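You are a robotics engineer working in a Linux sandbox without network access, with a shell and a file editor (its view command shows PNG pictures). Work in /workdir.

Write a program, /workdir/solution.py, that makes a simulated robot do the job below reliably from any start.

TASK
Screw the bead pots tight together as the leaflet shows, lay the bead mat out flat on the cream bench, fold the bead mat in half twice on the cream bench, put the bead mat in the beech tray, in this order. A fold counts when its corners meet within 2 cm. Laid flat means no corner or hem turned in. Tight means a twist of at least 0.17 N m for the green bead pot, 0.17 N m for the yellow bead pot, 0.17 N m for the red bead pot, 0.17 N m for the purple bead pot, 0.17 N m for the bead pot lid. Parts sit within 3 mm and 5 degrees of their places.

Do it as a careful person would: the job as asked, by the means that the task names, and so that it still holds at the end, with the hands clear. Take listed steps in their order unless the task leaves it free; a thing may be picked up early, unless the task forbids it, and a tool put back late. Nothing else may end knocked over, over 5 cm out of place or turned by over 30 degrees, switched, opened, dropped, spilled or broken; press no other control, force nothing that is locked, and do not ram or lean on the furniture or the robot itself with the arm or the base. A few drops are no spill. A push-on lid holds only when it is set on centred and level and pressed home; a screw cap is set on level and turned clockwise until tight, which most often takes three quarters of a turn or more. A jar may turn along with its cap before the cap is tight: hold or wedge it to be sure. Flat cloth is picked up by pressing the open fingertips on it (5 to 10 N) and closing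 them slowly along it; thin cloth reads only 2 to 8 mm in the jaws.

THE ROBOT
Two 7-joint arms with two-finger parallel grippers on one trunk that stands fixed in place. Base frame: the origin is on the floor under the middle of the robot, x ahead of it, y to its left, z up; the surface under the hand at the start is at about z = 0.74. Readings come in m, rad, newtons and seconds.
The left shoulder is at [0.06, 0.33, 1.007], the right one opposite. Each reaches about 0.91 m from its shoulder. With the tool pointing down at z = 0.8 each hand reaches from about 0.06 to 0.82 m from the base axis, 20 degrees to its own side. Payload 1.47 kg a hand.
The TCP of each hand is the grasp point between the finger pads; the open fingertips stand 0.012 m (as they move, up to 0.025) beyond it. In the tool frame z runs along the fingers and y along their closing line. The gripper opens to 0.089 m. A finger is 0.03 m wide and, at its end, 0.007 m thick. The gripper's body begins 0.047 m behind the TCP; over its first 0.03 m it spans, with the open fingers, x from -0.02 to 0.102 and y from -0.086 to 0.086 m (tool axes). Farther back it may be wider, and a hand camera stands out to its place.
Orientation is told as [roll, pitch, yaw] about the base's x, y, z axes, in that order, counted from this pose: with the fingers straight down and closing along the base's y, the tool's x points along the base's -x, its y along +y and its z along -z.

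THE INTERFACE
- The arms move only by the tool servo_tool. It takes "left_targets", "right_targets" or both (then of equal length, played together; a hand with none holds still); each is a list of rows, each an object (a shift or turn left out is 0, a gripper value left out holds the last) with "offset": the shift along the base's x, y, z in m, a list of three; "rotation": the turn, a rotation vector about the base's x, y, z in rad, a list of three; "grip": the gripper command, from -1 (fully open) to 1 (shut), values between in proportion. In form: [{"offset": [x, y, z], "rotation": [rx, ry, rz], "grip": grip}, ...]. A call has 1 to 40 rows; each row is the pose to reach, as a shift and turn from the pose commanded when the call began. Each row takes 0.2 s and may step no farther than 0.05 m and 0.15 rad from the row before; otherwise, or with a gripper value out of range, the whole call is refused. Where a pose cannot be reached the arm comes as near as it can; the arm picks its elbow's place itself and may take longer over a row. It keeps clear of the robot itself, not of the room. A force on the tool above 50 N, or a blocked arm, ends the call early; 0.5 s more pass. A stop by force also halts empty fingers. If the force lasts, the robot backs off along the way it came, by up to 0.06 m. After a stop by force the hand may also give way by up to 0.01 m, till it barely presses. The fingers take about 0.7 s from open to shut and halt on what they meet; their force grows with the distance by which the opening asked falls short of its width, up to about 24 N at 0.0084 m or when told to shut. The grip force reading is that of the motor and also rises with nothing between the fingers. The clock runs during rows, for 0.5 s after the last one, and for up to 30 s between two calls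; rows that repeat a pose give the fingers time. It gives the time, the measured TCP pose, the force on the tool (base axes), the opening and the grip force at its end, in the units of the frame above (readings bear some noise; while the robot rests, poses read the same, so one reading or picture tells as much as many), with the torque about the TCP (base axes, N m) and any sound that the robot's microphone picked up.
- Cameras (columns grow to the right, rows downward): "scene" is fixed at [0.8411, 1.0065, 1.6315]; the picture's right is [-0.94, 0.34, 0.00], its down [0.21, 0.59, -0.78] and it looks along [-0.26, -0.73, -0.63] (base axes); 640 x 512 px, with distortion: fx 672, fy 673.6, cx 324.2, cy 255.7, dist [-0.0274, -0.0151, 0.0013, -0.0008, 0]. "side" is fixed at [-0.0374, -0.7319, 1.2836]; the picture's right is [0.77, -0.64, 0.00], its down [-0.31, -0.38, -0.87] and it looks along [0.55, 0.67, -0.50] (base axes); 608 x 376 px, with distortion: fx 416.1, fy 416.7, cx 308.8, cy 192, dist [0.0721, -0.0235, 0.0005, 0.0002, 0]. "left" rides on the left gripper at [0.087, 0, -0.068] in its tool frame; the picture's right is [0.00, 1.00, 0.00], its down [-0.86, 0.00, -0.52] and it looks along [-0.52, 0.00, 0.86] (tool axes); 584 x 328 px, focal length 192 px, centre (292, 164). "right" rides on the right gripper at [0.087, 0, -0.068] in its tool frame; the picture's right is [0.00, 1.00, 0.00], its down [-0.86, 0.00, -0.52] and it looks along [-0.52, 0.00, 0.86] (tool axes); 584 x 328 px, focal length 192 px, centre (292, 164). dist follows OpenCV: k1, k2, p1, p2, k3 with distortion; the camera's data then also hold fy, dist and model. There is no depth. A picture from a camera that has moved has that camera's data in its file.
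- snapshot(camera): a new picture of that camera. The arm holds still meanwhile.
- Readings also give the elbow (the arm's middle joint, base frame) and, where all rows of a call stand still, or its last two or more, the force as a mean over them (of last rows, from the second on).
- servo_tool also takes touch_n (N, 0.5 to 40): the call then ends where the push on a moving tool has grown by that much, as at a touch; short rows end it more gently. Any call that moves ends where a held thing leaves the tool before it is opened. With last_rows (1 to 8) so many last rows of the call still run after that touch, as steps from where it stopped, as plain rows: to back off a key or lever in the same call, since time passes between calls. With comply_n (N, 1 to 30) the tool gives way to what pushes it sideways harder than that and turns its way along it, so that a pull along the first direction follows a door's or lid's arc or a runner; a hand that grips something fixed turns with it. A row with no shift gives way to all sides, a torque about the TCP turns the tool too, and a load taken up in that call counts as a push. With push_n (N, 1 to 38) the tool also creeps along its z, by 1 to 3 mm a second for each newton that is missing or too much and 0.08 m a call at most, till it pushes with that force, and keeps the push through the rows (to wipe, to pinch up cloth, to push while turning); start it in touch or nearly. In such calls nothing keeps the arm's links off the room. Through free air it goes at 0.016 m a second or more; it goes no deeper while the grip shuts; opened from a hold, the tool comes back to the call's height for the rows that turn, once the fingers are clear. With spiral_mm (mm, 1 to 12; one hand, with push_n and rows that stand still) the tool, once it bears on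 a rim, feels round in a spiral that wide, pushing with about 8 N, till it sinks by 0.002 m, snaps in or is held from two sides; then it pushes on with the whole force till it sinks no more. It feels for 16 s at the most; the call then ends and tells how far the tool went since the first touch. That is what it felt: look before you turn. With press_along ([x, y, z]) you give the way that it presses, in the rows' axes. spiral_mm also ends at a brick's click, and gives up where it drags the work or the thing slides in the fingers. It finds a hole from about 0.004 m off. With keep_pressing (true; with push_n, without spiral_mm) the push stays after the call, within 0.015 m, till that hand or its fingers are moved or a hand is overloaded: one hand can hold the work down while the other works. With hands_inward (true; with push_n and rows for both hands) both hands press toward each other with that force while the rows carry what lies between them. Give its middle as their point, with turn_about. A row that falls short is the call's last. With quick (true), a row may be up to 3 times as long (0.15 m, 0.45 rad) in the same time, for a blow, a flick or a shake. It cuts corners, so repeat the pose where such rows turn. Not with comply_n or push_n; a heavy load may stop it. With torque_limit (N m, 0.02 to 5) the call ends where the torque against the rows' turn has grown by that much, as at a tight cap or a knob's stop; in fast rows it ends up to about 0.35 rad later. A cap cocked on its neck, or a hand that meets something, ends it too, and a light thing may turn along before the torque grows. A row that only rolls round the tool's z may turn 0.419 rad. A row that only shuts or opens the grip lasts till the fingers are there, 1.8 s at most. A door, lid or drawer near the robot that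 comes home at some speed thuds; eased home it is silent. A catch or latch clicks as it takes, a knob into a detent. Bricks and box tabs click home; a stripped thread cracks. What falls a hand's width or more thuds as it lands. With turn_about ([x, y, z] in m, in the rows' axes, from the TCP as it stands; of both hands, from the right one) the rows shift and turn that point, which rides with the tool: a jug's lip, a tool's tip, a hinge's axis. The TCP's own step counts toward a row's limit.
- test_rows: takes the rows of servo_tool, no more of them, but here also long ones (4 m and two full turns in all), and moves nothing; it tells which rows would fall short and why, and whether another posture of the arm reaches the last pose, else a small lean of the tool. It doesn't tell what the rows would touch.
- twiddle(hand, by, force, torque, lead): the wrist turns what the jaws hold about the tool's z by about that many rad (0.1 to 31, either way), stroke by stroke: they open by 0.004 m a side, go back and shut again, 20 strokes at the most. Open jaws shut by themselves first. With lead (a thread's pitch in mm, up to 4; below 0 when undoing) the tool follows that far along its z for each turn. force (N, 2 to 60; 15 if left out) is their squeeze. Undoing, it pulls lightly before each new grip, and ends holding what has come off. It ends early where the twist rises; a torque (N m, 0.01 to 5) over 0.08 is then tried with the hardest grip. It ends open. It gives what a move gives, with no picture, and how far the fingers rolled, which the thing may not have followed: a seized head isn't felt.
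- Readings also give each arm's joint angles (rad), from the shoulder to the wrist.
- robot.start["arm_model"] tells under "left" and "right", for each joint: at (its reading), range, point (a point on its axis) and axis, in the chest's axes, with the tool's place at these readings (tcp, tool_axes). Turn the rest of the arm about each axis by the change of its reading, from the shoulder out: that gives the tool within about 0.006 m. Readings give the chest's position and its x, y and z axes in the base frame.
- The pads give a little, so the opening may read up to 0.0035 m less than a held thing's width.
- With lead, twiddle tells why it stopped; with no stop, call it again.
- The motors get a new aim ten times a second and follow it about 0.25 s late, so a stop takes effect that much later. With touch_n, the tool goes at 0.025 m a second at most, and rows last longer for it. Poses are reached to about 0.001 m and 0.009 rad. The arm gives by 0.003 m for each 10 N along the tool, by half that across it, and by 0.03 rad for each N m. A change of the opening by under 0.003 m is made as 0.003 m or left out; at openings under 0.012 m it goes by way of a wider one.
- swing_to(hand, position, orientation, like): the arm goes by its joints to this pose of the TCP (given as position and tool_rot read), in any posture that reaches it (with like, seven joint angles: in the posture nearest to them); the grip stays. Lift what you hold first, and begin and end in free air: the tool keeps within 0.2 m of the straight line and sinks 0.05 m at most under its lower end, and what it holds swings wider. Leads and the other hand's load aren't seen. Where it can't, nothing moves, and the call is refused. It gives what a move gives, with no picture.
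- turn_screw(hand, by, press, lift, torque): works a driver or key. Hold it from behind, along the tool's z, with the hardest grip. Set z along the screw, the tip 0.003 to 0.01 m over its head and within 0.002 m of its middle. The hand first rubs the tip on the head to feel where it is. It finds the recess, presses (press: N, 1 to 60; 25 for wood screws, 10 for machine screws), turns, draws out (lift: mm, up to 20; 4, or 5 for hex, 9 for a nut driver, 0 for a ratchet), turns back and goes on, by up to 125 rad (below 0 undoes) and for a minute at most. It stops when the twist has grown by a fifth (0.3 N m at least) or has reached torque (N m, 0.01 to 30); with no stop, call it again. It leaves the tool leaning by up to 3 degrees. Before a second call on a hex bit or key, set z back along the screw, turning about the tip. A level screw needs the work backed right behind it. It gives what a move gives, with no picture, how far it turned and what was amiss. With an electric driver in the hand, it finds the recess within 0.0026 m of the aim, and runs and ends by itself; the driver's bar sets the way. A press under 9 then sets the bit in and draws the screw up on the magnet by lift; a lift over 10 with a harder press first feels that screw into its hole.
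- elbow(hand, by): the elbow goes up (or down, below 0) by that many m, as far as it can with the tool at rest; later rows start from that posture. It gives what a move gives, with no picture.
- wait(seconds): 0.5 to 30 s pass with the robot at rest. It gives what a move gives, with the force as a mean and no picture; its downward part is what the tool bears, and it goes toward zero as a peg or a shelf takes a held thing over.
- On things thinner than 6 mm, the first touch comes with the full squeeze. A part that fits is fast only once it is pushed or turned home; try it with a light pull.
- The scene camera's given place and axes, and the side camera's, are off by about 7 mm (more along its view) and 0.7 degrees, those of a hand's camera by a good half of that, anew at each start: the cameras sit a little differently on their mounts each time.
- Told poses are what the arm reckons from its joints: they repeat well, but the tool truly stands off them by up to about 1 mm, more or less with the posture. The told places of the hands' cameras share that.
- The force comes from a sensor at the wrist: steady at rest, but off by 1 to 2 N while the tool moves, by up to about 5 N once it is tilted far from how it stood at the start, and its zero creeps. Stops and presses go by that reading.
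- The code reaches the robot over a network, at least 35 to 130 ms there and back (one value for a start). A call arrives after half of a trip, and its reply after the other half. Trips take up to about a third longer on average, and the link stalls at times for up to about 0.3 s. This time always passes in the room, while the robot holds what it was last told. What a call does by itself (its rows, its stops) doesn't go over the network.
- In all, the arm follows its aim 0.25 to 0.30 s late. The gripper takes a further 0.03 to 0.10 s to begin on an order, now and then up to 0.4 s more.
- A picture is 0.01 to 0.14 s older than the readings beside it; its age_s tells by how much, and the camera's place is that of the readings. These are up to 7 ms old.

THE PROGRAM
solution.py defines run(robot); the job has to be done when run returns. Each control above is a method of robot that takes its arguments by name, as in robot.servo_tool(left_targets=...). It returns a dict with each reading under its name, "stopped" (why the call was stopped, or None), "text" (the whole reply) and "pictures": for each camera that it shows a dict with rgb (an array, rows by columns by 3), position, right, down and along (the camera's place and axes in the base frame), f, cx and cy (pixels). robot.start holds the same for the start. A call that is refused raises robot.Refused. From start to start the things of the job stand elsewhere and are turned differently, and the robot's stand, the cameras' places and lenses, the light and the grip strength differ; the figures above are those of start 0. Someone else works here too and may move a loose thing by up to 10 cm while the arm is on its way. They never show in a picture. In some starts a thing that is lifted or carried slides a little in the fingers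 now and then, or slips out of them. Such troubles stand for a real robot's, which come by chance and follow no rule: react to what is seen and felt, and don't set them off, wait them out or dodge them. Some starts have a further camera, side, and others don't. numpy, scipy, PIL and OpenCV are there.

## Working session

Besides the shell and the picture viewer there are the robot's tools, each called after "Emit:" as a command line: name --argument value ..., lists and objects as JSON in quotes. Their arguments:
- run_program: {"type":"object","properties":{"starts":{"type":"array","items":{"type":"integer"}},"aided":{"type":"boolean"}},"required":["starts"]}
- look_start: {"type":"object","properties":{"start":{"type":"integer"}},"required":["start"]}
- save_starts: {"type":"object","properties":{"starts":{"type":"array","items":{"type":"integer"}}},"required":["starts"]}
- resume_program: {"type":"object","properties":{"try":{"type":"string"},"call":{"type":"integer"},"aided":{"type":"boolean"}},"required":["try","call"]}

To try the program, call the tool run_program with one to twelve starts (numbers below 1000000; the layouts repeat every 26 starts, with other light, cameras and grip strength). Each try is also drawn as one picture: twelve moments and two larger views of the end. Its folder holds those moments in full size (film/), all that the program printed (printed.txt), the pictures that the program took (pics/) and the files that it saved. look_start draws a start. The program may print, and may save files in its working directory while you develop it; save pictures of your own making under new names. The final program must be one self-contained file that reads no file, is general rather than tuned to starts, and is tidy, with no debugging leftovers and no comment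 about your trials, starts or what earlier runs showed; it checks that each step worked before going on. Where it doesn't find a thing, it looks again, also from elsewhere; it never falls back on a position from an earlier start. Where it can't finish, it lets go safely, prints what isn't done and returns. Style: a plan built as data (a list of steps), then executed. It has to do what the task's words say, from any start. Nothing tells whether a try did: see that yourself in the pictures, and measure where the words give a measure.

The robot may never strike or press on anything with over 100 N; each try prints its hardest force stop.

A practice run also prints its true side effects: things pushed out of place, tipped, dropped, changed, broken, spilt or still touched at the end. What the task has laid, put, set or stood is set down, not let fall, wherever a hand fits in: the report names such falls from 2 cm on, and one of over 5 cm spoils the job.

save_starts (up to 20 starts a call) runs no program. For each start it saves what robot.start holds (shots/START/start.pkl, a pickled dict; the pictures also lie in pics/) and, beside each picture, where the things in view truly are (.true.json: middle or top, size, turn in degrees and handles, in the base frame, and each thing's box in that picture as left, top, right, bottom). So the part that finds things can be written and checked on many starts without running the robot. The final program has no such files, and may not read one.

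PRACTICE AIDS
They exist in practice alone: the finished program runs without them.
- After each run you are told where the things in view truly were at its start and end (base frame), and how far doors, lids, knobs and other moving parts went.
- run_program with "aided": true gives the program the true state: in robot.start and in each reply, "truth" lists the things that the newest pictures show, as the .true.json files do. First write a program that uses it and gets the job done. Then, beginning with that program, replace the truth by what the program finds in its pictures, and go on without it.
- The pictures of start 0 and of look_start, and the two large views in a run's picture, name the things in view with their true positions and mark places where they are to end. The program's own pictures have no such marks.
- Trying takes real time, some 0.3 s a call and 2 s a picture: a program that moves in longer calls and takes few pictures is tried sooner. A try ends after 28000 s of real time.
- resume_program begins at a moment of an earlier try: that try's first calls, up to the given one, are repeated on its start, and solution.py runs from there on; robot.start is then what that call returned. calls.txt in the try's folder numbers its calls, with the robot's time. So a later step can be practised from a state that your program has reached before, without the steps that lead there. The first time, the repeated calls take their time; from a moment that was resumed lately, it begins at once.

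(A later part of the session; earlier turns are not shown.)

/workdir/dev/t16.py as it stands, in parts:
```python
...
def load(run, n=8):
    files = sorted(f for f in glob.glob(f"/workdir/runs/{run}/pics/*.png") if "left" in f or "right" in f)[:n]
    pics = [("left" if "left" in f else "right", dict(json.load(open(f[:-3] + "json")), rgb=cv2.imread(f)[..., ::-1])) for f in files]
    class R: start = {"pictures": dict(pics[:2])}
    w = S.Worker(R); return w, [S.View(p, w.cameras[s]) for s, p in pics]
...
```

```bash
cd /workdir/dev; cat src/35_shape.py src/50_worker.py; cat x/full3.py x/c4.py; cat ex.sh
```

```text
# ---------------------------------------------------------------- the mat's outline

@dataclass(frozen=True)
class Tip:
    """A corner of the mat's outline, with the two ways in which the outline leaves it."""
    xy: np.ndarray
    arms: np.ndarray

    @property
    def inward(self):
        return unit(self.arms.sum(0))

    @property
    def angle(self):
        return math.acos(np.clip(self.arms[0] @ self.arms[1], -1, 1))

    def arms_toward(self, xy):
        """The arms, that one first which points more nearly at a place."""
        return self.arms[np.argsort(-self.arms @ (xy - self.xy))]


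class Shape:
    """The mat's outline on the bench, from the cells that it covers in every view."""

    def __init__(self, views, grid, height=0.002):
        points = above(grid.points, height)
        share = np.min([np.where(view.sample(view.clear, points) > 0.99, view.sample(mat_share(view), points), np.inf)
                        for view in views], axis=0)
        self.grid, self.unseen = grid, np.isinf(share)
        covered = cv2.GaussianBlur(np.where(self.unseen, 0, share).astype(np.float32), (0, 0), 0.7) > 0.5
        self.mask = ndimage.binary_fill_holes(largest_patch(covered))
        self.share = self.mask.sum() * grid.cell ** 2 / (MAT_LONG * MAT_SHORT)
        contours = cv2.findContours(self.mask.astype(np.uint8), cv2.RETR_EXTERNAL, cv2.CHAIN_APPROX_NONE)[0]
        self.rim = grid.place(contours[0][:, 0, ::-1]) if contours else np.zeros((1, 2))

    @property
    def found(self):
        return self.share > 0.1

    @property
    def whole(self):
        """Whether the views show the mat and all of its rim."""
        return self.found and (ndimage.binary_dilation(self.mask, iterations=2) & self.unseen).sum() < 12

    @property
    def centre(self):
        return self.grid.points[self.mask].mean(0)

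    @property
    def box(self):
        """The least rectangle about the outline; its longer side comes first and points to the left."""
        centre, size, degrees = cv2.minAreaRect(self.rim.astype(np.float32))
        return Box(np.array(centre), np.sort(size)[::-1], math.radians(degrees + 90 * (size[1] > size[0])) % math.pi)

    @property
    def corners(self):
        """The outermost points toward the box's corners: near left, near right, far right and far left."""
        local = self.box.local(self.rim)
        return self.rim[[np.argmax(local @ signs) for signs in ((1, 1), (-1, 1), (-1, -1), (1, -1))]]

    @property
    def lacks(self):
        """By how much the sides are shorter than the mat's: near, right, far and left."""
        return np.tile((MAT_LONG, MAT_SHORT), 2) - np.linalg.norm(self.corners - np.roll(self.corners, -1, 0), axis=1)

    @property
    def dents(self):
        """How far the outline strays from the straight lines between its corners."""
        quad = self.corners.astype(np.float32)
        return max(abs(cv2.pointPolygonTest(quad, tuple(point), True)) for point in self.rim)

    @property
    def blunt(self):
        """Which of the corners are not sharp, as one is that is turned in."""
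        sharp = self.tips(widest=1.95)
        return np.array([not any(dist(tip.xy, corner) < 0.01 for tip in sharp) for corner in self.corners])

    def tips(self, span=0.03, widest=2.3):
        """The outline's corners, the sharpest first."""
        count = round(span / self.grid.cell / 1.1)
        ahead, behind = (np.roll(self.rim, shift, 0) - self.rim for shift in (-count, count))
        angles = (np.arctan2(*behind.T[::-1]) - np.arctan2(*ahead.T[::-1])) % math.tau
        if cv2.contourArea(self.rim.astype(np.float32), oriented=True) < 0:
            angles = math.tau - angles
        angles = ndimage.gaussian_filter1d(angles, 1.0, mode="wrap")
        sharpest = (angles == ndimage.minimum_filter1d(angles, 2 * count - 1, mode="wrap")) & (angles < widest)
        return [Tip(self.rim[i], np.array([unit(ahead[i]), unit(behind[i])]))
                for i in sorted(np.flatnonzero(sharpest), key=lambda i: angles[i])]


def largest_patch(mask):
    labels, count = ndimage.label(mask)
    return labels == 1 + np.argmax(np.bincount(labels.ravel(), minlength=2)[1:]) if count else mask


# ---------------------------------------------------------------- the worker

def other_side(side):
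    return SIDES[1 - SIDES.index(side)]


class Worker:
    """The robot together with what it has learnt of the scene."""

    def __init__(self, robot):
        self.arms = Arms(robot)
        self.cameras = {side: Camera(robot.start["pictures"][side]) for side in SIDES}
        self.sightings, self.landmarks = [], {}
        self.scene = None
        self.hang = dict.fromkeys(SIDES, 0.0)
        self.pinches = {}
        self.trailing = np.zeros(2)

    def look(self, side):
        view = View(self.arms.robot.snapshot(camera=side)["pictures"][side], self.cameras[side])
        if self.scene:
            view.hide(leaflet_corners(self.scene.leaflet))
        return view

    def balls(self, side):
        return hand_balls([self.arms.pose(side)], self.arms.opening(side), self.hang[side])[0]

    def travel(self, side, goal, settle=1):
        """Moves a hand through free air; returns why it stopped early, if it did."""
        arms = self.arms
        width = max(arms.opening(side), goal.width or 0.0)
        way = route(self.scene, side, arms.pose(side), goal, width, self.hang[side], self.balls(other_side(side)))
        if way is None:
            raise Trouble(f"the {side} hand finds no free way")
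        note("travel", side, [(p.at.round(3).tolist(), round(p.yaw, 1)) for p in way])  # dev
        way = [replace(pose, width=goal.width) for pose in way]
        stopped = arms.go(side, *way, step=0.04 - 0.05 * math.sqrt(self.hang[side]), settle=settle)
        if stopped == "out of reach" and arms.awkward(side) and not self.hang[side]:
            arms.resettle(side, self.rest_pose(side).at)
        note("   travel end", arms.read(side, "elbow"), arms.read(side, "joint angles"))  # dev
        if not self.hang[side]:
            arms.raise_elbow(side)
        return stopped

    def rest_pose(self, side):
        outward = OUTWARD[side]
        aside = np.clip(outward * self.scene.bench.centre[1] + 0.55, 0.15, 0.6)
        return Pose(above((0.3, outward * aside), 0.23), outward * 0.9, width=FULL_OPENING)

    def rest(self, side):
        if dist(self.arms.at(side), self.rest_pose(side).at) > 0.03:
            self.travel(side, self.rest_pose(side), settle=0)

    def outline(self, view, part, guess):
        return Outline(view, self.scene.stack_of(part), guess)

    def outline_place(self, view, part, guess, reach=0.012):
        """The exact place of a part, or of the tower, that stands near a guess, or None."""
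        xy, contrast = self.outline(view, part, guess).fit(reach)
        DEV["n"] > 13 and note("   fit", part.name, contrast)  # dev
        return xy if contrast > 0.17 and np.abs(xy - guess).max() < reach else None

    def add_sighting(self, view, part, xy):
        landmark = self.landmarks.setdefault(part, len(self.sightings))
        self.sightings.append(Sighting(view, landmark, xy, *self.outline(view, part, xy).stretches(xy)))

    def calibrate(self):
        if self.sightings:
            places = calibrate(list(self.cameras.values()), self.sightings)
            self.scene.places.update({part: places[landmark] for part, landmark in self.landmarks.items()})

    def moved(self, part, xy=None):
        """Notes a part's new place, or that it has none."""
        self.landmarks.pop(part, None)
        self.scene.places.pop(part, None)
        if xy is not None:
            self.scene.places[part] = np.array(xy[:2])

    def recognise(self, views, part, grid):
        free = (self.scene.leaflet.outside(grid.points) > 0.01) & (self.scene.bench.outside(grid.points) < -0.012)
        return spot(views, self.scene.stack_of(part), grid, free)

    def keep_track(self, view, part):
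        """Notes it if a view shows that a part was moved; returns how surely it shows the part."""
        last = self.scene.places[part]
        xy, sure = self.recognise([view], part, Grid.around(last, 0.16, 0.003))
        if dist(xy, last) > 0.03 and sure > 0.6:
            note("moved", part.name, last, xy, sure)  # dev
            self.moved(part, xy)
        return (xy, sure) if dist(xy, self.scene.places[part]) < 0.03 else (last, 0.0)

    def locate(self, side, part, close=False):
        """Looks at a part from where the hand is and keeps track of its neighbours; returns its place or None."""
        view = self.look(side)
        for neighbour, xy in list(self.scene.places.items()):
            if neighbour is not part and dist(xy, self.arms.at(side)[:2]) < 0.2:
                self.keep_track(view, neighbour)
        for neighbour, xy in self.scene.places.items():
            if dist(xy, view.origin[:2]) < dist(self.scene.places[part], view.origin[:2]):
                view.hide(can_corners(xy, self.scene.height(neighbour)))
        if self.hang[side]:
            view.hide(can_corners(self.arms.at(side)[:2], 0.02) + (0, 0, self.arms.pose(side).height - self.hang[side]))
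        xy = self.outline_place(view, part, self.scene.places[part], 0.009) if close else None
        if xy is None and not self.hang[side]:
            rough, sure = self.keep_track(view, part)
            xy = self.outline_place(view, part, rough, 0.014) if sure > 0.42 else None
        if xy is None:
            return None
        if dist(xy, self.scene.places[part]) > 0.005:
            self.moved(part, xy)
        self.add_sighting(view, part, xy)
        self.calibrate()
        self.scene.places[part] = self.outline(view, part, xy).fit(0.004)[0]
        return self.scene.places[part]

    def lookouts(self):
        """Poses from which the hands, between them, see the whole bench."""
        near, middle = self.scene.bench.low[0], self.scene.bench.centre[1]
        for forward, aside in ((0.2, 0.3), (0.2, 0.0), (0.2, -0.3), (0.36, 0.42), (0.36, -0.42), (0.08, 0.12)):
            xy = np.array([near + forward, middle + aside])
            side = "left" if xy[1] > -0.02 else "right"
            while not reaches(side, Pose(above(xy, 0.22), 0.0)):
                xy += 0.02 * unit(SHOULDER[side][:2] - xy)
            yield side, Pose(above(xy, 0.22), bearing(side, xy) + OUTWARD[side] * 0.1, 0.15, FULL_OPENING)

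    def search(self, part):
        """Looks round the bench till a part is seen."""
        for side in SIDES:
            if self.arms.pose(side).height < 0.2:
                self.arms.go(side, self.arms.pose(side).over(self.arms.at(side), 0.21))
        views, grid = [], Grid(self.scene.bench.low, self.scene.bench.high, 0.003)
        for side, pose in self.lookouts():
            self.rest(other_side(side))
            self.travel(side, pose)
            views.append(self.look(side))
            xy, sure = self.recognise(views, part, grid)
            note("search", part.name, xy, sure)  # dev
            if sure > 0.62:
                break
        if sure < 0.35:
            raise Trouble(f"the {part.name} is nowhere to be seen")
        self.moved(part, xy)

    def map_mat(self, views):
        """Notes where the heaped mat lies."""
        scene = self.scene
        covered = fused(views, scene.grid, mat_share, 0.02)[0] > 0.45
        if BLUE in scene.places:
            covered &= np.linalg.norm(scene.grid.points - scene.places[BLUE], axis=-1) > 0.036
        scene.note_mat(largest_patch(covered & (scene.leaflet.outside(scene.grid.points) > 0)))


def survey(worker):
    """Looks over the bench from several sides, finds the things and calibrates the hands' cameras."""
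    arms = worker.arms
    views = [View(arms.robot.start["pictures"][side], worker.cameras[side]) for side in SIDES]
    middle = (arms.at("left")[1] + arms.at("right")[1]) / 2 - 0.04
    for side in SIDES:
        if arms.awkward(side):
            arms.resettle(side, arms.at(side) + (-0.03, OUTWARD[side] * 0.08, 0.05))
    for shift in (0.0, 0.08, -0.08):
        arms.follow({side: [Pose(above((0.42, middle + shift + OUTWARD[side] * 0.3), 0.27), 0.0, 0.25, FULL_OPENING)]
                     for side in SIDES}, settle=1)
        views += [worker.look(side) for side in SIDES]
        arms.follow({side: [Pose(above((0.47, middle + shift - 0.04 + OUTWARD[side] * 0.2), 0.17), OUTWARD[side] * 0.8)]
                     for side in SIDES})
        for turn in (2.2, 1.7):
            arms.roll({side: OUTWARD[side] * turn for side in SIDES}, settle=1)
            views += [worker.look(side) for side in SIDES]
        arms.roll({side: OUTWARD[side] * -2.9 for side in SIDES})
        bench = find_bench(views)
        leaflet, tray = (find(views, bench) if bench else None for find in (find_leaflet, find_tray))
        if leaflet and tray:
            break
    else:
        raise Trouble("the bench, the leaflet or the tray is not to be seen")
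    worker.scene = Scene(bench, leaflet, tray)
    find_parts(worker, views)
    for part in TOWER:
        if part not in worker.scene.places:
            worker.search(part)


def find_parts(worker, views):
    """Notes where some views show the pots, the lid and the mat."""
    bench = worker.scene.bench
    for view in views:
        view.hide(leaflet_corners(worker.scene.leaflet))
    for part in TOWER:
        xy, sure = worker.recognise(views, part, Grid(bench.low, bench.high, 0.003))
        note("survey", part.name, xy, sure, off(part, xy))  # dev
        if sure > 0.45:
            worker.moved(part, xy)
            for view in views:
                if (exact := worker.outline_place(view, part, xy)) is not None:
                    worker.add_sighting(view, part, exact)
    worker.calibrate()
    worker.map_mat(views)


def _fold(w): fold_across(w); close_views(w, "bench", 0.)
def _put(w): put_in_tray(w); close_views(w, "tray", .005); drag(w)
def _one(w): fold_lengthwise(w); strip_views(w)
def strip_views(w):
    sh = DEV["shape"]; views = []
    for side, c in zip(SIDES, sh.corners[:2]):
        views += look_down(w, {side: c + (0.03, -OUTWARD[side] * .02)}, 0.10)
    keep_views(w, "strip", views, 0.)
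PLAN[-3] = replace(PLAN[-3], action=_one); PLAN[-2] = replace(PLAN[-2], action=_fold); PLAN[-1] = replace(PLAN[-1], action=_put)
def MAIN(robot):
    DEV["cap"] = 1250
    w = Worker(robot); undone = list(PLAN)
    try: carry_out(w, undone)
    except Trouble as e:
        if len(undone) <= 4 or w.scene is None: raise
        note("POTS FAILED", e); print("POTS FAILED", e); stand_clear(w); carry_out(w, PLAN[-4:])
    while DEV["t"] < 850: carry_out(w, PLAN[-4:])
def check_fold(shape, size):
    over = shape.box.size - size
    note("folded?", (over * 1000).round(1), round(shape.share, 3), round(shape.dents * 1000), layers(), "GAP", gaps())
    DEV["shape"] = shape
    if gaps() > 55: raise Setback("gross")
def close_views(w, tag, floor):
    box = DEV["shape"].box; along = toward(box.yaw); views = []
    side = "right" if tag.startswith("tray") else "left"
    w.rest(other_side(side))
    for at in (0.085, -0.085, 0.16):
        xy = box.centre + at * along
        views += look_down(w, {side: xy + (0.02, 0)}, 0.11)
    keep_views(w, tag, views, floor)
def drag(w):
    c = layer_corners(); box = DEV["shape"].box; along = toward(box.yaw)
    d = ((c[0] + c[1] - c[2] - c[3]) / 2)[:2] @ along
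    if d < 0.008: return
    stroke(w, {"right": (box.centre + (0.04 - d) * along, (d + 0.002) * along)}, 0.06, 3)
    shape = see_mat(w, 0.009); note("dragged", round(d * 1000), layers(), "GAP", gaps()); DEV["shape"] = shape
    close_views(w, "tray2", .005)
#!/bin/bash
# ex.sh 'python statement': a resumed experiment
cd /workdir/dev; printf 'def MAIN(robot):\n    w = resumed(robot)\n    %s\n' "$1" > x/e5.py; python3 build.py x/lib.py x/bed.py x/f.py x/c4.py x/g.py x/e5.py
```

```bash
cd /workdir; for s in 1 4 5 6 8 11 14 16 17 18 20 21; do echo "== $s"; grep -hE "folded\?|turned [-0-9.]+ 0.00|taken|opened|^ *[0-9.]+ +[0-9]* *laid \[|pin " runs/073_start$s/log.txt | cut -c1-190; done | head -120; cat dev/devlog.py | sed -n 1,200p | grep -n "def " 
```

```text
== 1
[280 474s] POTS FAILED the bead pot lid could not be taken
== 4
[388 602s] folded? [ 1.9 -0.7] 0.517 7 L[1,-3,2]R[0,9,15] GAP 17
[409 639s] turned 0.8 0.0036 Q[[2,-3,2],[25,-17,30],[43,-43,41]]
[413 647s] pin -0.45 [-0.8 -0.9  4. ] 0.027 Q[[2,-3,2],[25,-17,30],[43,-43,41]]
[415 649s] opened Q[[1,-3,2],[31,-24,22],[36,-68,41]]
[424 669s] folded? [9.4 6. ] 0.261 19 Q[[1,-2,2],[12,4,0],[16,-49,44]] GAP 69
== 5
[384 654s] POTS FAILED the purple bead pot could not be taken
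== 6
[477 720s] folded? [ 1.  -0.4] 0.517 8 L[-7,2,5]R[-4,7,10] GAP 13
[502 760s] pin -0.45 [1.1 0.4 1.4] 0.028 Q[[-5,2,5],[7,-21,32],[1,-40,14]]
[504 761s] opened Q[[-6,2,6],[4,-24,37],[1,-44,23]]
[513 780s] folded? [3. 5.] 0.262 3 Q[[-5,2,1],[-2,1,3],[-1,-10,22]] GAP 25
[541 823s] taken Q[[-6,2,1],[-2,1,3],[-2,-10,22]]
[545 832s] opened Q[[-3,2,3],[8,-4,5],[-11,-30,21]]
[550 842s] folded? [11.3  6.5] 0.265 9 Q[[-2,2,3],[9,-4,5],[-11,-30,21]] GAP 38
== 8
[500 802s] folded? [3.9 0.9] 0.515 9 L[4,1,6]R[0,12,15] GAP 19
[521 835s] turned 0.8 0.0048 Q[[4,0,7],[11,-27,23],[21,-25,26]]
[525 842s] pin -0.45 [1.1 0.  2. ] 0.0277 Q[[4,0,7],[11,-27,23],[20,-25,27]]
[527 844s] opened Q[[4,1,7],[10,-38,15],[25,-24,26]]
[536 865s] folded? [8.1 5.9] 0.257 14 Q[[4,1,7],[11,-11,18],[1,2,17]] GAP 24
[564 907s] taken Q[[3,0,6],[8,-8,15],[1,5,13]]
[568 916s] opened Q[[4,0,6],[9,-7,6],[-10,-33,2]]
[573 927s] folded? [17.1 11.4] 0.27 13 Q[[4,0,6],[9,-7,6],[-9,-33,2]] GAP 36
== 11
[510 778s] folded? [3. 2.] 0.518 11 L[-4,-4,1]R[-1,-1,2] GAP 6
[531 810s] turned 0.8 0.0036 Q[[-5,-6,4],[-7,-28,18],[3,-47,16]]
[535 819s] pin -0.45 [-0.5 -0.7  1. ] 0.0278 Q[[-5,-5,5],[-6,-27,18],[4,-46,16]]
[537 820s] opened Q[[-5,-5,4],[-1,-45,22],[8,-57,23]]
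[546 839s] folded? [20.9  5.1] 0.268 12 Q[[-5,-5,0],[3,19,14],[-3,-5,9]] GAP 29
[574 883s] taken Q[[-6,-3,1],[5,21,13],[-4,-3,10]]
[578 892s] opened Q[[-3,-4,2],[22,8,18],[4,-17,9]]
[583 902s] folded? [18.3  4.9] 0.259 17 Q[[-3,-4,2],[22,8,18],[3,-17,9]] GAP 33
== 14
[688 1076s] folded? [ 1.6 -1.4] 0.522 6 L[-5,3,7]R[-7,7,10] GAP 14
[709 1109s] turned 0.8 0.0059 Q[[-4,3,8],[11,-24,31],[1,-45,10]]
[713 1116s] pin -0.45 [-0.5 -0.6  2.3] 0.0275 Q[[-4,2,8],[11,-25,31],[1,-46,10]]
[715 1117s] opened Q[[-4,3,7],[5,-24,34],[1,-45,15]]
[724 1136s] folded? [5. 5.] 0.265 6 Q[[-4,4,6],[-3,1,7],[-2,-18,23]] GAP 29
[752 1179s] taken Q[[-4,3,6],[-4,1,7],[-8,-19,16]]
[756 1187s] opened Q[[-1,3,7],[-2,0,6],[-31,-40,0]]
[762 1198s] folded? [19.1 27.3] 0.282 27 Q[[-2,3,7],[-3,0,6],[-31,-40,0]] GAP 52
== 16
[95 204s] POTS FAILED the green bead pot could not be taken
[337 668s] folded? [-1. -0.] 0.517 8 L[-2,1,2]R[-1,5,1] GAP 5
[358 703s] turned 0.8 0.0048 Q[[-2,1,2],[3,-40,30],[6,-44,20]]
[362 711s] pin -0.45 [0.4 0.5 1.6] 0.0278 Q[[-2,1,2],[3,-41,30],[6,-44,20]]
[364 713s] opened Q[[-2,1,2],[2,-35,39],[7,-40,37]]
[373 733s] folded? [1. 9.] 0.258 7 Q[[-2,2,2],[-6,6,15],[0,4,16]] GAP 17
[401 779s] taken Q[[-2,1,2],[-8,4,15],[-2,1,15]]
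[406 790s] opened Q[[-1,1,2],[-4,-1,14],[-28,-32,13]]
[411 800s] folded? [13.5 22.3] 0.273 23 Q[[0,1,2],[-4,-1,14],[-27,-32,13]] GAP 44
== 17
[422 634s] folded? [ 3.2 -0.9] 0.518 11 L[6,4,-1]R[-8,1,1] GAP 8
[443 668s] turned 0.8 0.0067 Q[[5,4,-1],[8,-34,19],[13,-33,8]]
[447 676s] pin -0.45 [-0.3 -1.   1.7] 0.0282 Q[[5,4,-1],[8,-34,19],[13,-33,8]]
[449 677s] opened Q[[5,4,-1],[7,-32,29],[14,-36,23]]
[458 696s] folded? [1.3 5.8] 0.255 5 Q[[5,4,0],[7,11,15],[14,1,19]] GAP 24
[486 739s] taken Q[[6,3,0],[8,10,15],[8,-2,17]]
[491 751s] opened Q[[5,2,1],[10,6,10],[-12,-26,14]]
[495 760s] folded? [15.7 11.1] 0.264 17 Q[[6,3,1],[10,7,10],[-11,-25,14]] GAP 38
[689 1098s] SETBACK the bead mat was not taken by its middle
[736 1181s] folded? [1. 2.] 0.487 22 L[-1,-3,12]R[-2,-6,3] GAP 12
[757 1214s] turned 0.8 0.0027 Q[[-2,-5,14],[-2,-36,29],[2,-42,21]]
[761 1222s] pin -0.45 [ 0.  -0.1  1.9] 0.028 Q[[-2,-4,13],[-2,-36,30],[3,-42,21]]
[763 1224s] opened Q[[-1,-4,14],[-6,-32,35],[6,-47,32]]
[772 1243s] folded? [-8.4  7.2] 0.242 4 Q[[-4,-1,2],[-3,9,20],[8,-48,37]] GAP 61
== 18
== 20
[658 1098s] folded? [5.8 0.5] 0.509 19 L[-3,-13,-3]R[18,-31,-2] GAP 36
[679 1132s] turned 0.8 0.0026 Q[[-4,-13,-3],[-1,-40,11],[68,-162,39]]
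[683 1141s] pin -0.45 [-1.2 -0.9  3.2] 0.028 Q[[-4,-13,-3],[-1,-40,11],[68,-161,29]]
[685 1143s] opened Q[[-4,-13,-3],[0,-40,22],[68,-161,29]]
[694 1162s] folded? [9. 5.] 0.259 4 Q[[-5,-13,-3],[1,4,15],[69,-161,29]] GAP 179
== 21
[743 1181s] folded? [5.3 0.7] 0.51 12 L[16,11,1]R[-8,9,1] GAP 19
[768 1220s] pin -0.45 [-0.1 -0.5  3.2] 0.0272 Q[[17,11,2],[9,-25,39],[-32,-142,0]]
[770 1221s] opened Q[[17,12,2],[13,-25,48],[-32,-142,0]]
[779 1238s] folded? [45.6 38.8] 0.308 37 Q[[18,11,2],[26,-4,4],[-28,-156,0]] GAP 173
4:def note(*a):
7:def off(part, xy):
10:def state():
19:    def __init__(self, robot): self.r = robot; self.start = robot.start; self.Refused = robot.Refused; self.keep(robot.start)
20:    def keep(self, r):
24:    def __getattr__(self, name):
25:        def f(**k):
35:def run(robot):
43:def mat_truth():
46:def mat_state(fresh=False):
52:def show(worker, views, shape, tag=None):
66:def bare_worker(robot):
79:def show_notch(view, notch):
83:def gaps():
88:def closeup(w, side):
91:def name_layers(*places):
94:def layer_corners():
97:def layers(fresh=False):
104:def keep_views(w, tag, views, floor):
108:def true_flanks(w):
```

```bash
cd /workdir/dev; cat x/bed.py x/g.py; sed -n 43,115p devlog.py; grep -hE "^\[[0-9]+ [0-9]+s\] (tray|pinched)" ../runs/073_start{6,8,11,14,16,17}/log.txt | grep -A1 " tray" | grep -v "^--" | cut -c1-170 | tail -24
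```

```text
def clear_pots(w):
    """test bed only: sets the pots along the bench's ends, by the truth"""
    a, s = w.arms, w.scene
    w.landmarks.clear(); w.sightings.clear()
    for part in TOWER: s.places[part] = np.array(DEV["truth"][part.name]["centre"][:2])
    for part in sorted(TOWER, key=lambda p: s.places[p][0]) + [None] + list(TOWER):
        if part is None: w.rest("left"); w.rest("right"); DEV["robot"].snapshot(camera="scene"); continue
        if abs(DEV["truth"][part.name]["centre"][1] - s.bench.centre[1]) > .49: continue
        for attempt in range(2):
            DEV["robot"].snapshot(camera="scene") if attempt else None
            xy = s.places[part] = np.array(DEV["truth"][part.name]["centre"][:2])
            found = grasps(w, part, SIDES, (0.0, 0.35, 0.6, -0.35, 0.8, 1.0))
            if not found: break
            _, side, pose = found[0]
            if dist(xy, a.at(other_side(side))[:2]) < .35: w.rest(other_side(side))
            w.travel(side, pose.raised(.05), settle=0); a.go(side, pose, step=.02)
            if abs(a.grip(side, 0.0) - .05) > .005:
                a.grip(side, .075); a.go(side, pose.raised(.06)); continue
            w.moved(part)
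            pts = s.grid.points
            score = OUTWARD[side] * pts[..., 1] + .35 * pts[..., 0] - 5 * (s.room(pts) < .033) - 5 * ~upright_reach(side, pts)
            to = s.grid.best(score)[0]
            pose = replace(pose, width=None)
            goal = Pose(above(to, hang_of(s, part)), min(yaws_like(side, to, math.pi / 2, math.pi), key=lambda y: abs(y - pose.yaw)))
            a.go(side, pose.raised(.09), goal.raised(.09), goal.raised(.003), step=.045); a.grip(side, .056); a.go(side, goal.raised(.08))
            w.moved(part, to); break
def bed(robot):
    w = Worker(robot); survey(w); clear_pots(w); note("STEP lay"); return w
def resumed(robot):
    w = bare_worker(robot)
    for part in TOWER:
        if part.name in DEV["truth"] and len(w.scene.stack) == 1: w.scene.places[part] = np.array(DEV["truth"][part.name]["centre"][:2])
    return w
def lay_plain(w, ahead=0.235):
    """the strip wholly on the bench"""
    s = w.scene; middle, a0, _ = hands_line(w.arms); y = mat_line(s); x0 = s.bench.low[0]
    swing(w, [(*middle, a0, 0.18), (x0 - .045, y, math.pi / 2, 0.19), (x0 - .045, y, math.pi / 2, 0.1),
              (x0 + .055, y, math.pi / 2, DRAG_HEIGHT + .012), (x0 + ahead, y, math.pi / 2, DRAG_HEIGHT)], step=.025, settle=1)
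    slip_off(w, ALONG_X, 0.02); note("strip", layers(True))
def ends(w):
    DEV["robot"].snapshot(camera="scene"); c = layer_corners()[:, :2]
    along = unit(c[0] + c[1] - c[2] - c[3]); n = -square_to(along); out = {}
    for s, pair in (("left", c[[0, 1]]), ("right", c[[3, 2]])):
        o = OUTWARD[s] * along
        out[s] = ((pair @ o).max() * o + (pair @ n).min() * n, o, n)
    return out
def trial(w, specs, width=.05, force=8, lift=.07, pics=False):
    """specs {side: (edge, lateral, beyond, mover, roll)}: mover 1 the outer finger moves, 0 both, -1 the inner one"""
    a = w.arms; E = ends(w); spots, slides, ways = {}, {}, {}
    for s, (edge, lateral, beyond, mover, roll) in specs.items():
        k, o, n = E[s]
        if edge == "end": way = o; centre = k + lateral * n + (beyond - width / 2) * way
        elif edge == "open": way = -n; centre = k - lateral * o + (beyond - width / 2) * way
        else: way = unit(o + n); centre = k + lateral * unit(n - o)
        spots[s] = (centre, way); slides[s] = way / 2 * mover; ways[s] = way
    poses = touch_poses(w, spots, width)
    for s in poses:
        p = poses[s]; sign = np.sign(toward(p.yaw + math.pi / 2) @ ways[s]); roll = specs[s][4]
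        q = replace(p, roll=p.roll - sign * roll)
        poses[s] = replace(q, at=p.at + tip_length(width) * (p.axes[:, 2] - q.axes[:, 2]) + (0, 0, width / 2 * abs(math.sin(roll))))
    touch_down(w, poses)
    work_jaws(a, slides, np.linspace(width, 0, 9), force)
    if pics:
        for s in specs: closeup(w, s)
    hs = {s: a.pose(s) for s in specs}
    a.follow({s: [hs[s].raised(.012), hs[s].raised(lift).over(hs[s].at[:2] - .02 * E[s][1])] for s in specs}, step=.015, settle=1)
    DEV["robot"].snapshot(camera="scene"); c = layer_corners()
    for s in specs:
        i, j = (0, 1) if s == "left" else (3, 2)
        note("TRIAL", s, specs[s], width, force, "open", round(a.opening(s) * 1000, 1), "z bottom/top", (c[[i, j], 2] * 1000).round().tolist(), "apart", round(dist(c[i], c[j]) * 1000))
        if pics: closeup(w, s)
    a.follow({s: [hs[s].raised(.003)] for s in specs}, step=.02)
    work_jaws(a, slides, np.linspace(0, width, 7), 4)
    a.follow({s: [a.pose(s).raised(.07)] for s in specs}, step=.03); note("after", layers(True))
def relay(w):
    E = ends(w)
    pinch(w, {s: Pinch(k - .02 * o + (MAT_SHORT / 2 - .012) * n, n, .04) for s, (k, o, n) in E.items()})
    lay_plain(w)
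def mat_truth():
    t = DEV["truth"].get("bead mat")
    return None if t is None else np.array(t["own_corners"]) - (0, 0, .74)
def mat_state(fresh=False):
    if "truth" not in DEV["robot"].start: return ""
    if fresh: DEV["robot"].snapshot(camera="scene")
    t = DEV["truth"].get("bead mat"); c = mat_truth()
    d = lambda i, j: round(dist(c[i], c[j]) * 1000)
    return f"open {t['lies_open']} top {round((t['top_z'] - .74) * 1000)} d01,23,03,12,02,13 {[d(0,1), d(2,3), d(0,3), d(1,2), d(0,2), d(1,3)]} " + str((c * 1000).round().astype(int).tolist()).replace(" ", "")
def show(worker, views, shape, tag=None):
    c = shape.centre if shape.found else np.array([.45, 0]); g = Grid.around(c, (.18, .24), .0012)
    im = np.dstack([fused(views[:1], g, lambda v: v.rgb[..., k])[0] for k in range(3)]); seen = views[0].sample(views[0].clear, above(g.points, 0.)) > .9
    im[~seen] = np.dstack([fused(views, g, lambda v: v.rgb[..., k])[0] for k in range(3)])[~seen]
    im = np.ascontiguousarray((255 * (im / 255).clip(0, 1) ** .75).astype(np.uint8)); px = lambda p: tuple(((np.array(p)[:2] - g.low) / g.cell)[::-1].round().astype(int).tolist())
    for p in shape.rim[::4]: cv2.circle(im, px(p), 0, (255, 255, 255), -1)
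    for t in shape.tips(): cv2.circle(im, px(t.xy), 5, (0, 0, 0), 1)
    if mat_truth() is not None:
        for q, col in zip(mat_truth(), [(255, 0, 0), (0, 255, 0), (255, 255, 0), (255, 0, 255)]): cv2.circle(im, px(q), 2, col, -1)
    cv2.imwrite(f"m{DEV['n']:03d}.png", im[::-1, ::-1, ::-1])
    g = Grid.around(c, (.2, .3), .002); P = above(g.points, .002)
    np.savez_compressed(f"o{DEV['n']:03d}.npz", low=g.low, truth=mat_truth() if mat_truth() is not None else np.zeros((4, 3)), origins=[v.origin for v in views],
        maps=[np.where(v.sample(v.clear, P) > .99, np.clip(v.sample(mat_share(v), P), 0, 2) * 100, 255).astype(np.uint8) for v in views])
    note("mat", "area", round(shape.share, 3), shape.whole, mat_state())
def bare_worker(robot):
    """a worker for resumed experiments: the scene from the truth"""
    class R: pass
    start = dict(robot.start); start["pictures"] = {s: robot.snapshot(camera=s)["pictures"][s] for s in SIDES}; robot.start = start
    w = Worker(robot); r = robot.snapshot(camera="scene"); T = {t["name"] + "/top" * ("top" in t): t for t in r["truth"]}
    T.update(DEV["truth"]); T.setdefault("beech tray", {"centre": [.418, -.386], "yaw": -90})
    b = Box(np.array(T["cream bench/top"]["top"][:2]), BENCH_SIZE); t = T["beech tray"]
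    w.scene = Scene(b, Box(np.array([b.low[0] + .388 + LEAFLET_DEPTH / 2, b.centre[1]]), np.array([LEAFLET_DEPTH, LEAFLET_WIDTH])),
                    Box(np.array(t["centre"][:2]), TRAY_SIZE, math.radians(t["yaw"] + 90)))
    if BLUE.name in T and LID.name in T and dist(T[BLUE.name]["centre"][:2], T[LID.name]["centre"][:2]) < .02:
        w.scene.stack = list(TOWER); w.scene.places[BLUE] = np.array(T[BLUE.name]["centre"][:2])
    w.scene.mat_at = np.array(T['bead mat']['centre'][:2])
    return w
def show_notch(view, notch):
    g2 = Grid.around(notch, (.09, .12), .0006); L = view.sample(view.light, above(g2.points, .003))
    im = np.clip(128 + (ndimage.gaussian_filter(L, 1) - ndimage.gaussian_filter(L, 8)) * 1200, 0, 255).astype(np.uint8)
    cv2.imwrite(f"m{DEV['n']:03d}.png", np.dstack([im] * 3)[::-1, ::-1])
def gaps():
    c = mat_truth()
    if c is None: return None
    D = [[dist(a, b) for b in c] for a in c]
    return round(1000 * (max(D[0][3], D[1][2]) if D[0][1] > .25 and D[2][3] > .25 else np.max(D)))
def closeup(w, side):
    v = w.arms.robot.snapshot(camera=side)["pictures"][side]["rgb"]
    cv2.imwrite(f"m{DEV['n']:03d}.png", cv2.resize(np.ascontiguousarray(v[60:300, 152:432]), None, fx=1.5, fy=1.5, interpolation=cv2.INTER_CUBIC)[..., ::-1]); note("closeup", mat_state())
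def name_layers(*places):
    c = mat_truth()
    if c is not None: DEV["order"] = [int(np.argmin(np.linalg.norm(c[:, :2] - p, axis=1))) for p in places]
def layer_corners():
    c = mat_truth()
    return None if c is None or "order" not in DEV else c[DEV["order"]]
def layers(fresh=False):
    """offsets of the layers' corners in mm (x, y, z): after one fold top minus bottom at each end, after two against the lowest"""
    if fresh and "truth" in DEV["robot"].start: DEV["robot"].snapshot(camera="scene")
    c = layer_corners()
    if c is None: return ""
    mm = lambda v: str((v * 1000).round().astype(int).tolist()).replace(" ", "")
    return "L" + mm(c[1] - c[0]) + "R" + mm(c[2] - c[3]) + (mm(c[[0, 3]]) if fresh else "") if dist(c[0], c[3]) > .25 else "Q" + mm(c[1:] - c[0])
def keep_views(w, tag, views, floor):
    c = layer_corners()
    pickle.dump(dict(views=[(v.rgb.astype(np.uint8), v.origin, v.frame, v.camera.focal, v.camera.centre, v.camera.lens, v.camera.mount.copy(), v.camera.bench_chroma) for v in views],
                     corners=c, floor=floor, tray=(w.scene.tray.centre, w.scene.tray.yaw)), open(f"v{DEV['n']:03d}_{tag}.pkl", "wb"))
def true_flanks(w):
    if "truth" not in DEV["robot"].start: return ""
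    DEV["robot"].snapshot(camera="scene"); c = layer_corners()[:, :2]; across = unit(c[1] + c[2] - c[0] - c[3])
    return [round(1000 * float((2 * w.arms.at(s)[:2] - c[i] - c[j]) @ across)) for s, i, j in (("left", 0, 1), ("right", 3, 2))]
[476 763s] tray [ 0.439 -0.408] 0.14 [0.439, -0.409, 0.752] -82.0
[487 784s] pinched {'left': (0.0023, 0.0336), 'right': (0.0023, 0.0339)}
[550 884s] tray [ 0.439 -0.408] 0.14 [0.439, -0.409, 0.752] -82.0
[562 907s] pinched {'right': (0.0127, 0.0353)}
[486 734s] tray [ 0.48  -0.381] 0.07 [0.48, -0.381, 0.752] -86.0
[497 758s] pinched {'left': (0.0024, 0.0338), 'right': (0.0024, 0.0334)}
[560 860s] tray [ 0.48  -0.381] 0.07 [0.48, -0.381, 0.752] -86.0
[572 883s] pinched {'right': (0.0127, 0.0342)}
[664 1033s] tray [ 0.437 -0.366] 0.087 [0.436, -0.366, 0.752] -85.0
[675 1057s] pinched {'left': (0.0025, 0.0339), 'right': (0.0025, 0.0339)}
[738 1156s] tray [ 0.437 -0.366] 0.087 [0.436, -0.366, 0.752] -85.0
[750 1179s] pinched {'right': (0.004, 0.0373)}
[313 628s] tray [ 0.613 -0.48 ] -0.052 [0.613, -0.479, 0.752] -93.0
[324 648s] pinched {'left': (0.0024, 0.0348), 'right': (0.0024, 0.034)}
[387 755s] tray [ 0.613 -0.478] -0.052 [0.613, -0.479, 0.752] -93.0
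[399 779s] pinched {'right': (0.0124, 0.0352)}
[398 590s] tray [ 0.553 -0.531] -0.105 [0.554, -0.531, 0.752] -96.0
[409 615s] pinched {'left': (0.0025, 0.034), 'right': (0.0025, 0.034)}
[472 716s] tray [ 0.553 -0.531] -0.105 [0.554, -0.531, 0.752] -96.0
[484 739s] pinched {'right': (0.0132, 0.0358)}
[675 1078s] tray [ 0.549 -0.547] -0.087 [0.552, -0.548, 0.752] -95.0
[686 1098s] pinched {'left': (0.0025, 0.0342), 'right': (0.0025, 0.0346)}
[712 1136s] tray [ 0.549 -0.547] -0.087 [0.552, -0.548, 0.752] -95.0
[723 1162s] pinched {'left': (0.0025, 0.0355), 'right': (0.0025, 0.0345)}
```

```bash
cd /workdir; python3 - <<'E'
import json,glob
for s in range(26):
    fs=glob.glob(f'shots/{s}/**/*scene*.true.json',recursive=True)
    if not fs: continue
    d=json.load(open(fs[0]))
    things=d if isinstance(d,list) else d.get('things',d)
    if s==0: print(str(things)[:600])
    for t in (things if isinstance(things,list) else things.values()):
        if 'tray' in str(t.get('name','')): print(s,{k:v for k,v in t.items() if k in('centre','yaw','middle','turn','top')})
E
```

```text
[{'name': 'blue bead pot', 'centre': [0.578, 0.153, 0.756], 'size': [0.05, 0.05, 0.031], 'yaw': 87.0, 'tilt': 0, 'foot_top_z': [0.74, 0.771], 'box': [290, 309, 311, 339]}, {'name': 'green bead pot', 'centre': [0.674, -0.043, 0.756], 'size': [0.05, 0.05, 0.031], 'yaw': 127.0, 'tilt': 0, 'foot_top_z': [0.74, 0.771], 'box': [215, 257, 241, 284]}, {'name': 'yellow bead pot', 'centre': [0.494, 0.053, 0.756], 'size': [0.05, 0.05, 0.031], 'yaw': -48.0, 'tilt': 0, 'foot_top_z': [0.74, 0.771], 'box': [315, 267, 341, 295]}, {'name': 'red bead pot', 'centre': [0.559, -0.067, 0.756], 'size': [0.05, 0.05, 
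0 {'top': [0.488, -0.334, 0.745], 'yaw': -86.0}
0 {'centre': [0.488, -0.334, 0.752], 'yaw': -86.0}
1 {'top': [0.556, -0.384, 0.745], 'yaw': -85.0}
1 {'centre': [0.556, -0.384, 0.752], 'yaw': -85.0}
2 {'top': [0.605, -0.342, 0.745], 'yaw': -82.0}
3 {'top': [0.642, -0.579, 0.745], 'yaw': -73.0}
4 {'top': [0.586, -0.394, 0.745], 'yaw': -72.0}
4 {'centre': [0.586, -0.394, 0.752], 'yaw': -72.0}
5 {'top': [0.54, -0.404, 0.745], 'yaw': -82.0}
5 {'centre': [0.54, -0.404, 0.752], 'yaw': -82.0}
6 {'top': [0.518, -0.37, 0.745], 'yaw': -101.0}
6 {'centre': [0.518, -0.37, 0.752], 'yaw': -101.0}
7 {'top': [0.437, -0.53, 0.745], 'yaw': -95.0}
8 {'top': [0.439, -0.409, 0.745], 'yaw': -82.0}
8 {'centre': [0.439, -0.409, 0.752], 'yaw': -82.0}
9 {'top': [0.432, -0.57, 0.745], 'yaw': -99.0}
9 {'centre': [0.432, -0.57, 0.752], 'yaw': -99.0}
10 {'top': [0.614, -0.438, 0.745], 'yaw': -84.0}
11 {'top': [0.48, -0.381, 0.745], 'yaw': -86.0}
11 {'centre': [0.48, -0.381, 0.752], 'yaw': -86.0}
12 {'top': [0.659, -0.433, 0.745], 'yaw': -76.0}
13 {'top': [0.617, -0.514, 0.745], 'yaw': -94.0}
14 {'top': [0.436, -0.366, 0.745], 'yaw': -85.0}
14 {'centre': [0.436, -0.366, 0.752], 'yaw': -85.0}
15 {'top': [0.596, -0.551, 0.745], 'yaw': -111.0}
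16 {'top': [0.613, -0.479, 0.745], 'yaw': -93.0}
17 {'top': [0.554, -0.531, 0.745], 'yaw': -96.0}
18 {'top': [0.479, 0.02, 0.745], 'yaw': -109.0}
18 {'centre': [0.479, 0.02, 0.752], 'yaw': -109.0}
19 {'top': [0.456, -0.407, 0.745], 'yaw': -104.0}
19 {'centre': [0.456, -0.407, 0.752], 'yaw': -104.0}
20 {'top': [0.474, -0.503, 0.745], 'yaw': -102.0}
20 {'centre': [0.474, -0.503, 0.752], 'yaw': -102.0}
21 {'top': [0.519, -0.578, 0.745], 'yaw': -86.0}
22 {'top': [0.418, -0.386, 0.745], 'yaw': -90.0}
22 {'centre': [0.418, -0.386, 0.752], 'yaw': -90.0}
23 {'top': [0.589, -0.41, 0.745], 'yaw': -74.0}
23 {'centre': [0.589, -0.41, 0.752], 'yaw': -74.0}
24 {'top': [0.432, -0.36, 0.745], 'yaw': -87.0}
24 {'centre': [0.432, -0.36, 0.752], 'yaw': -87.0}
25 {'top': [0.446, -0.437, 0.745], 'yaw': -97.0}
25 {'centre': [0.446, -0.437, 0.752], 'yaw': -97.0}
```

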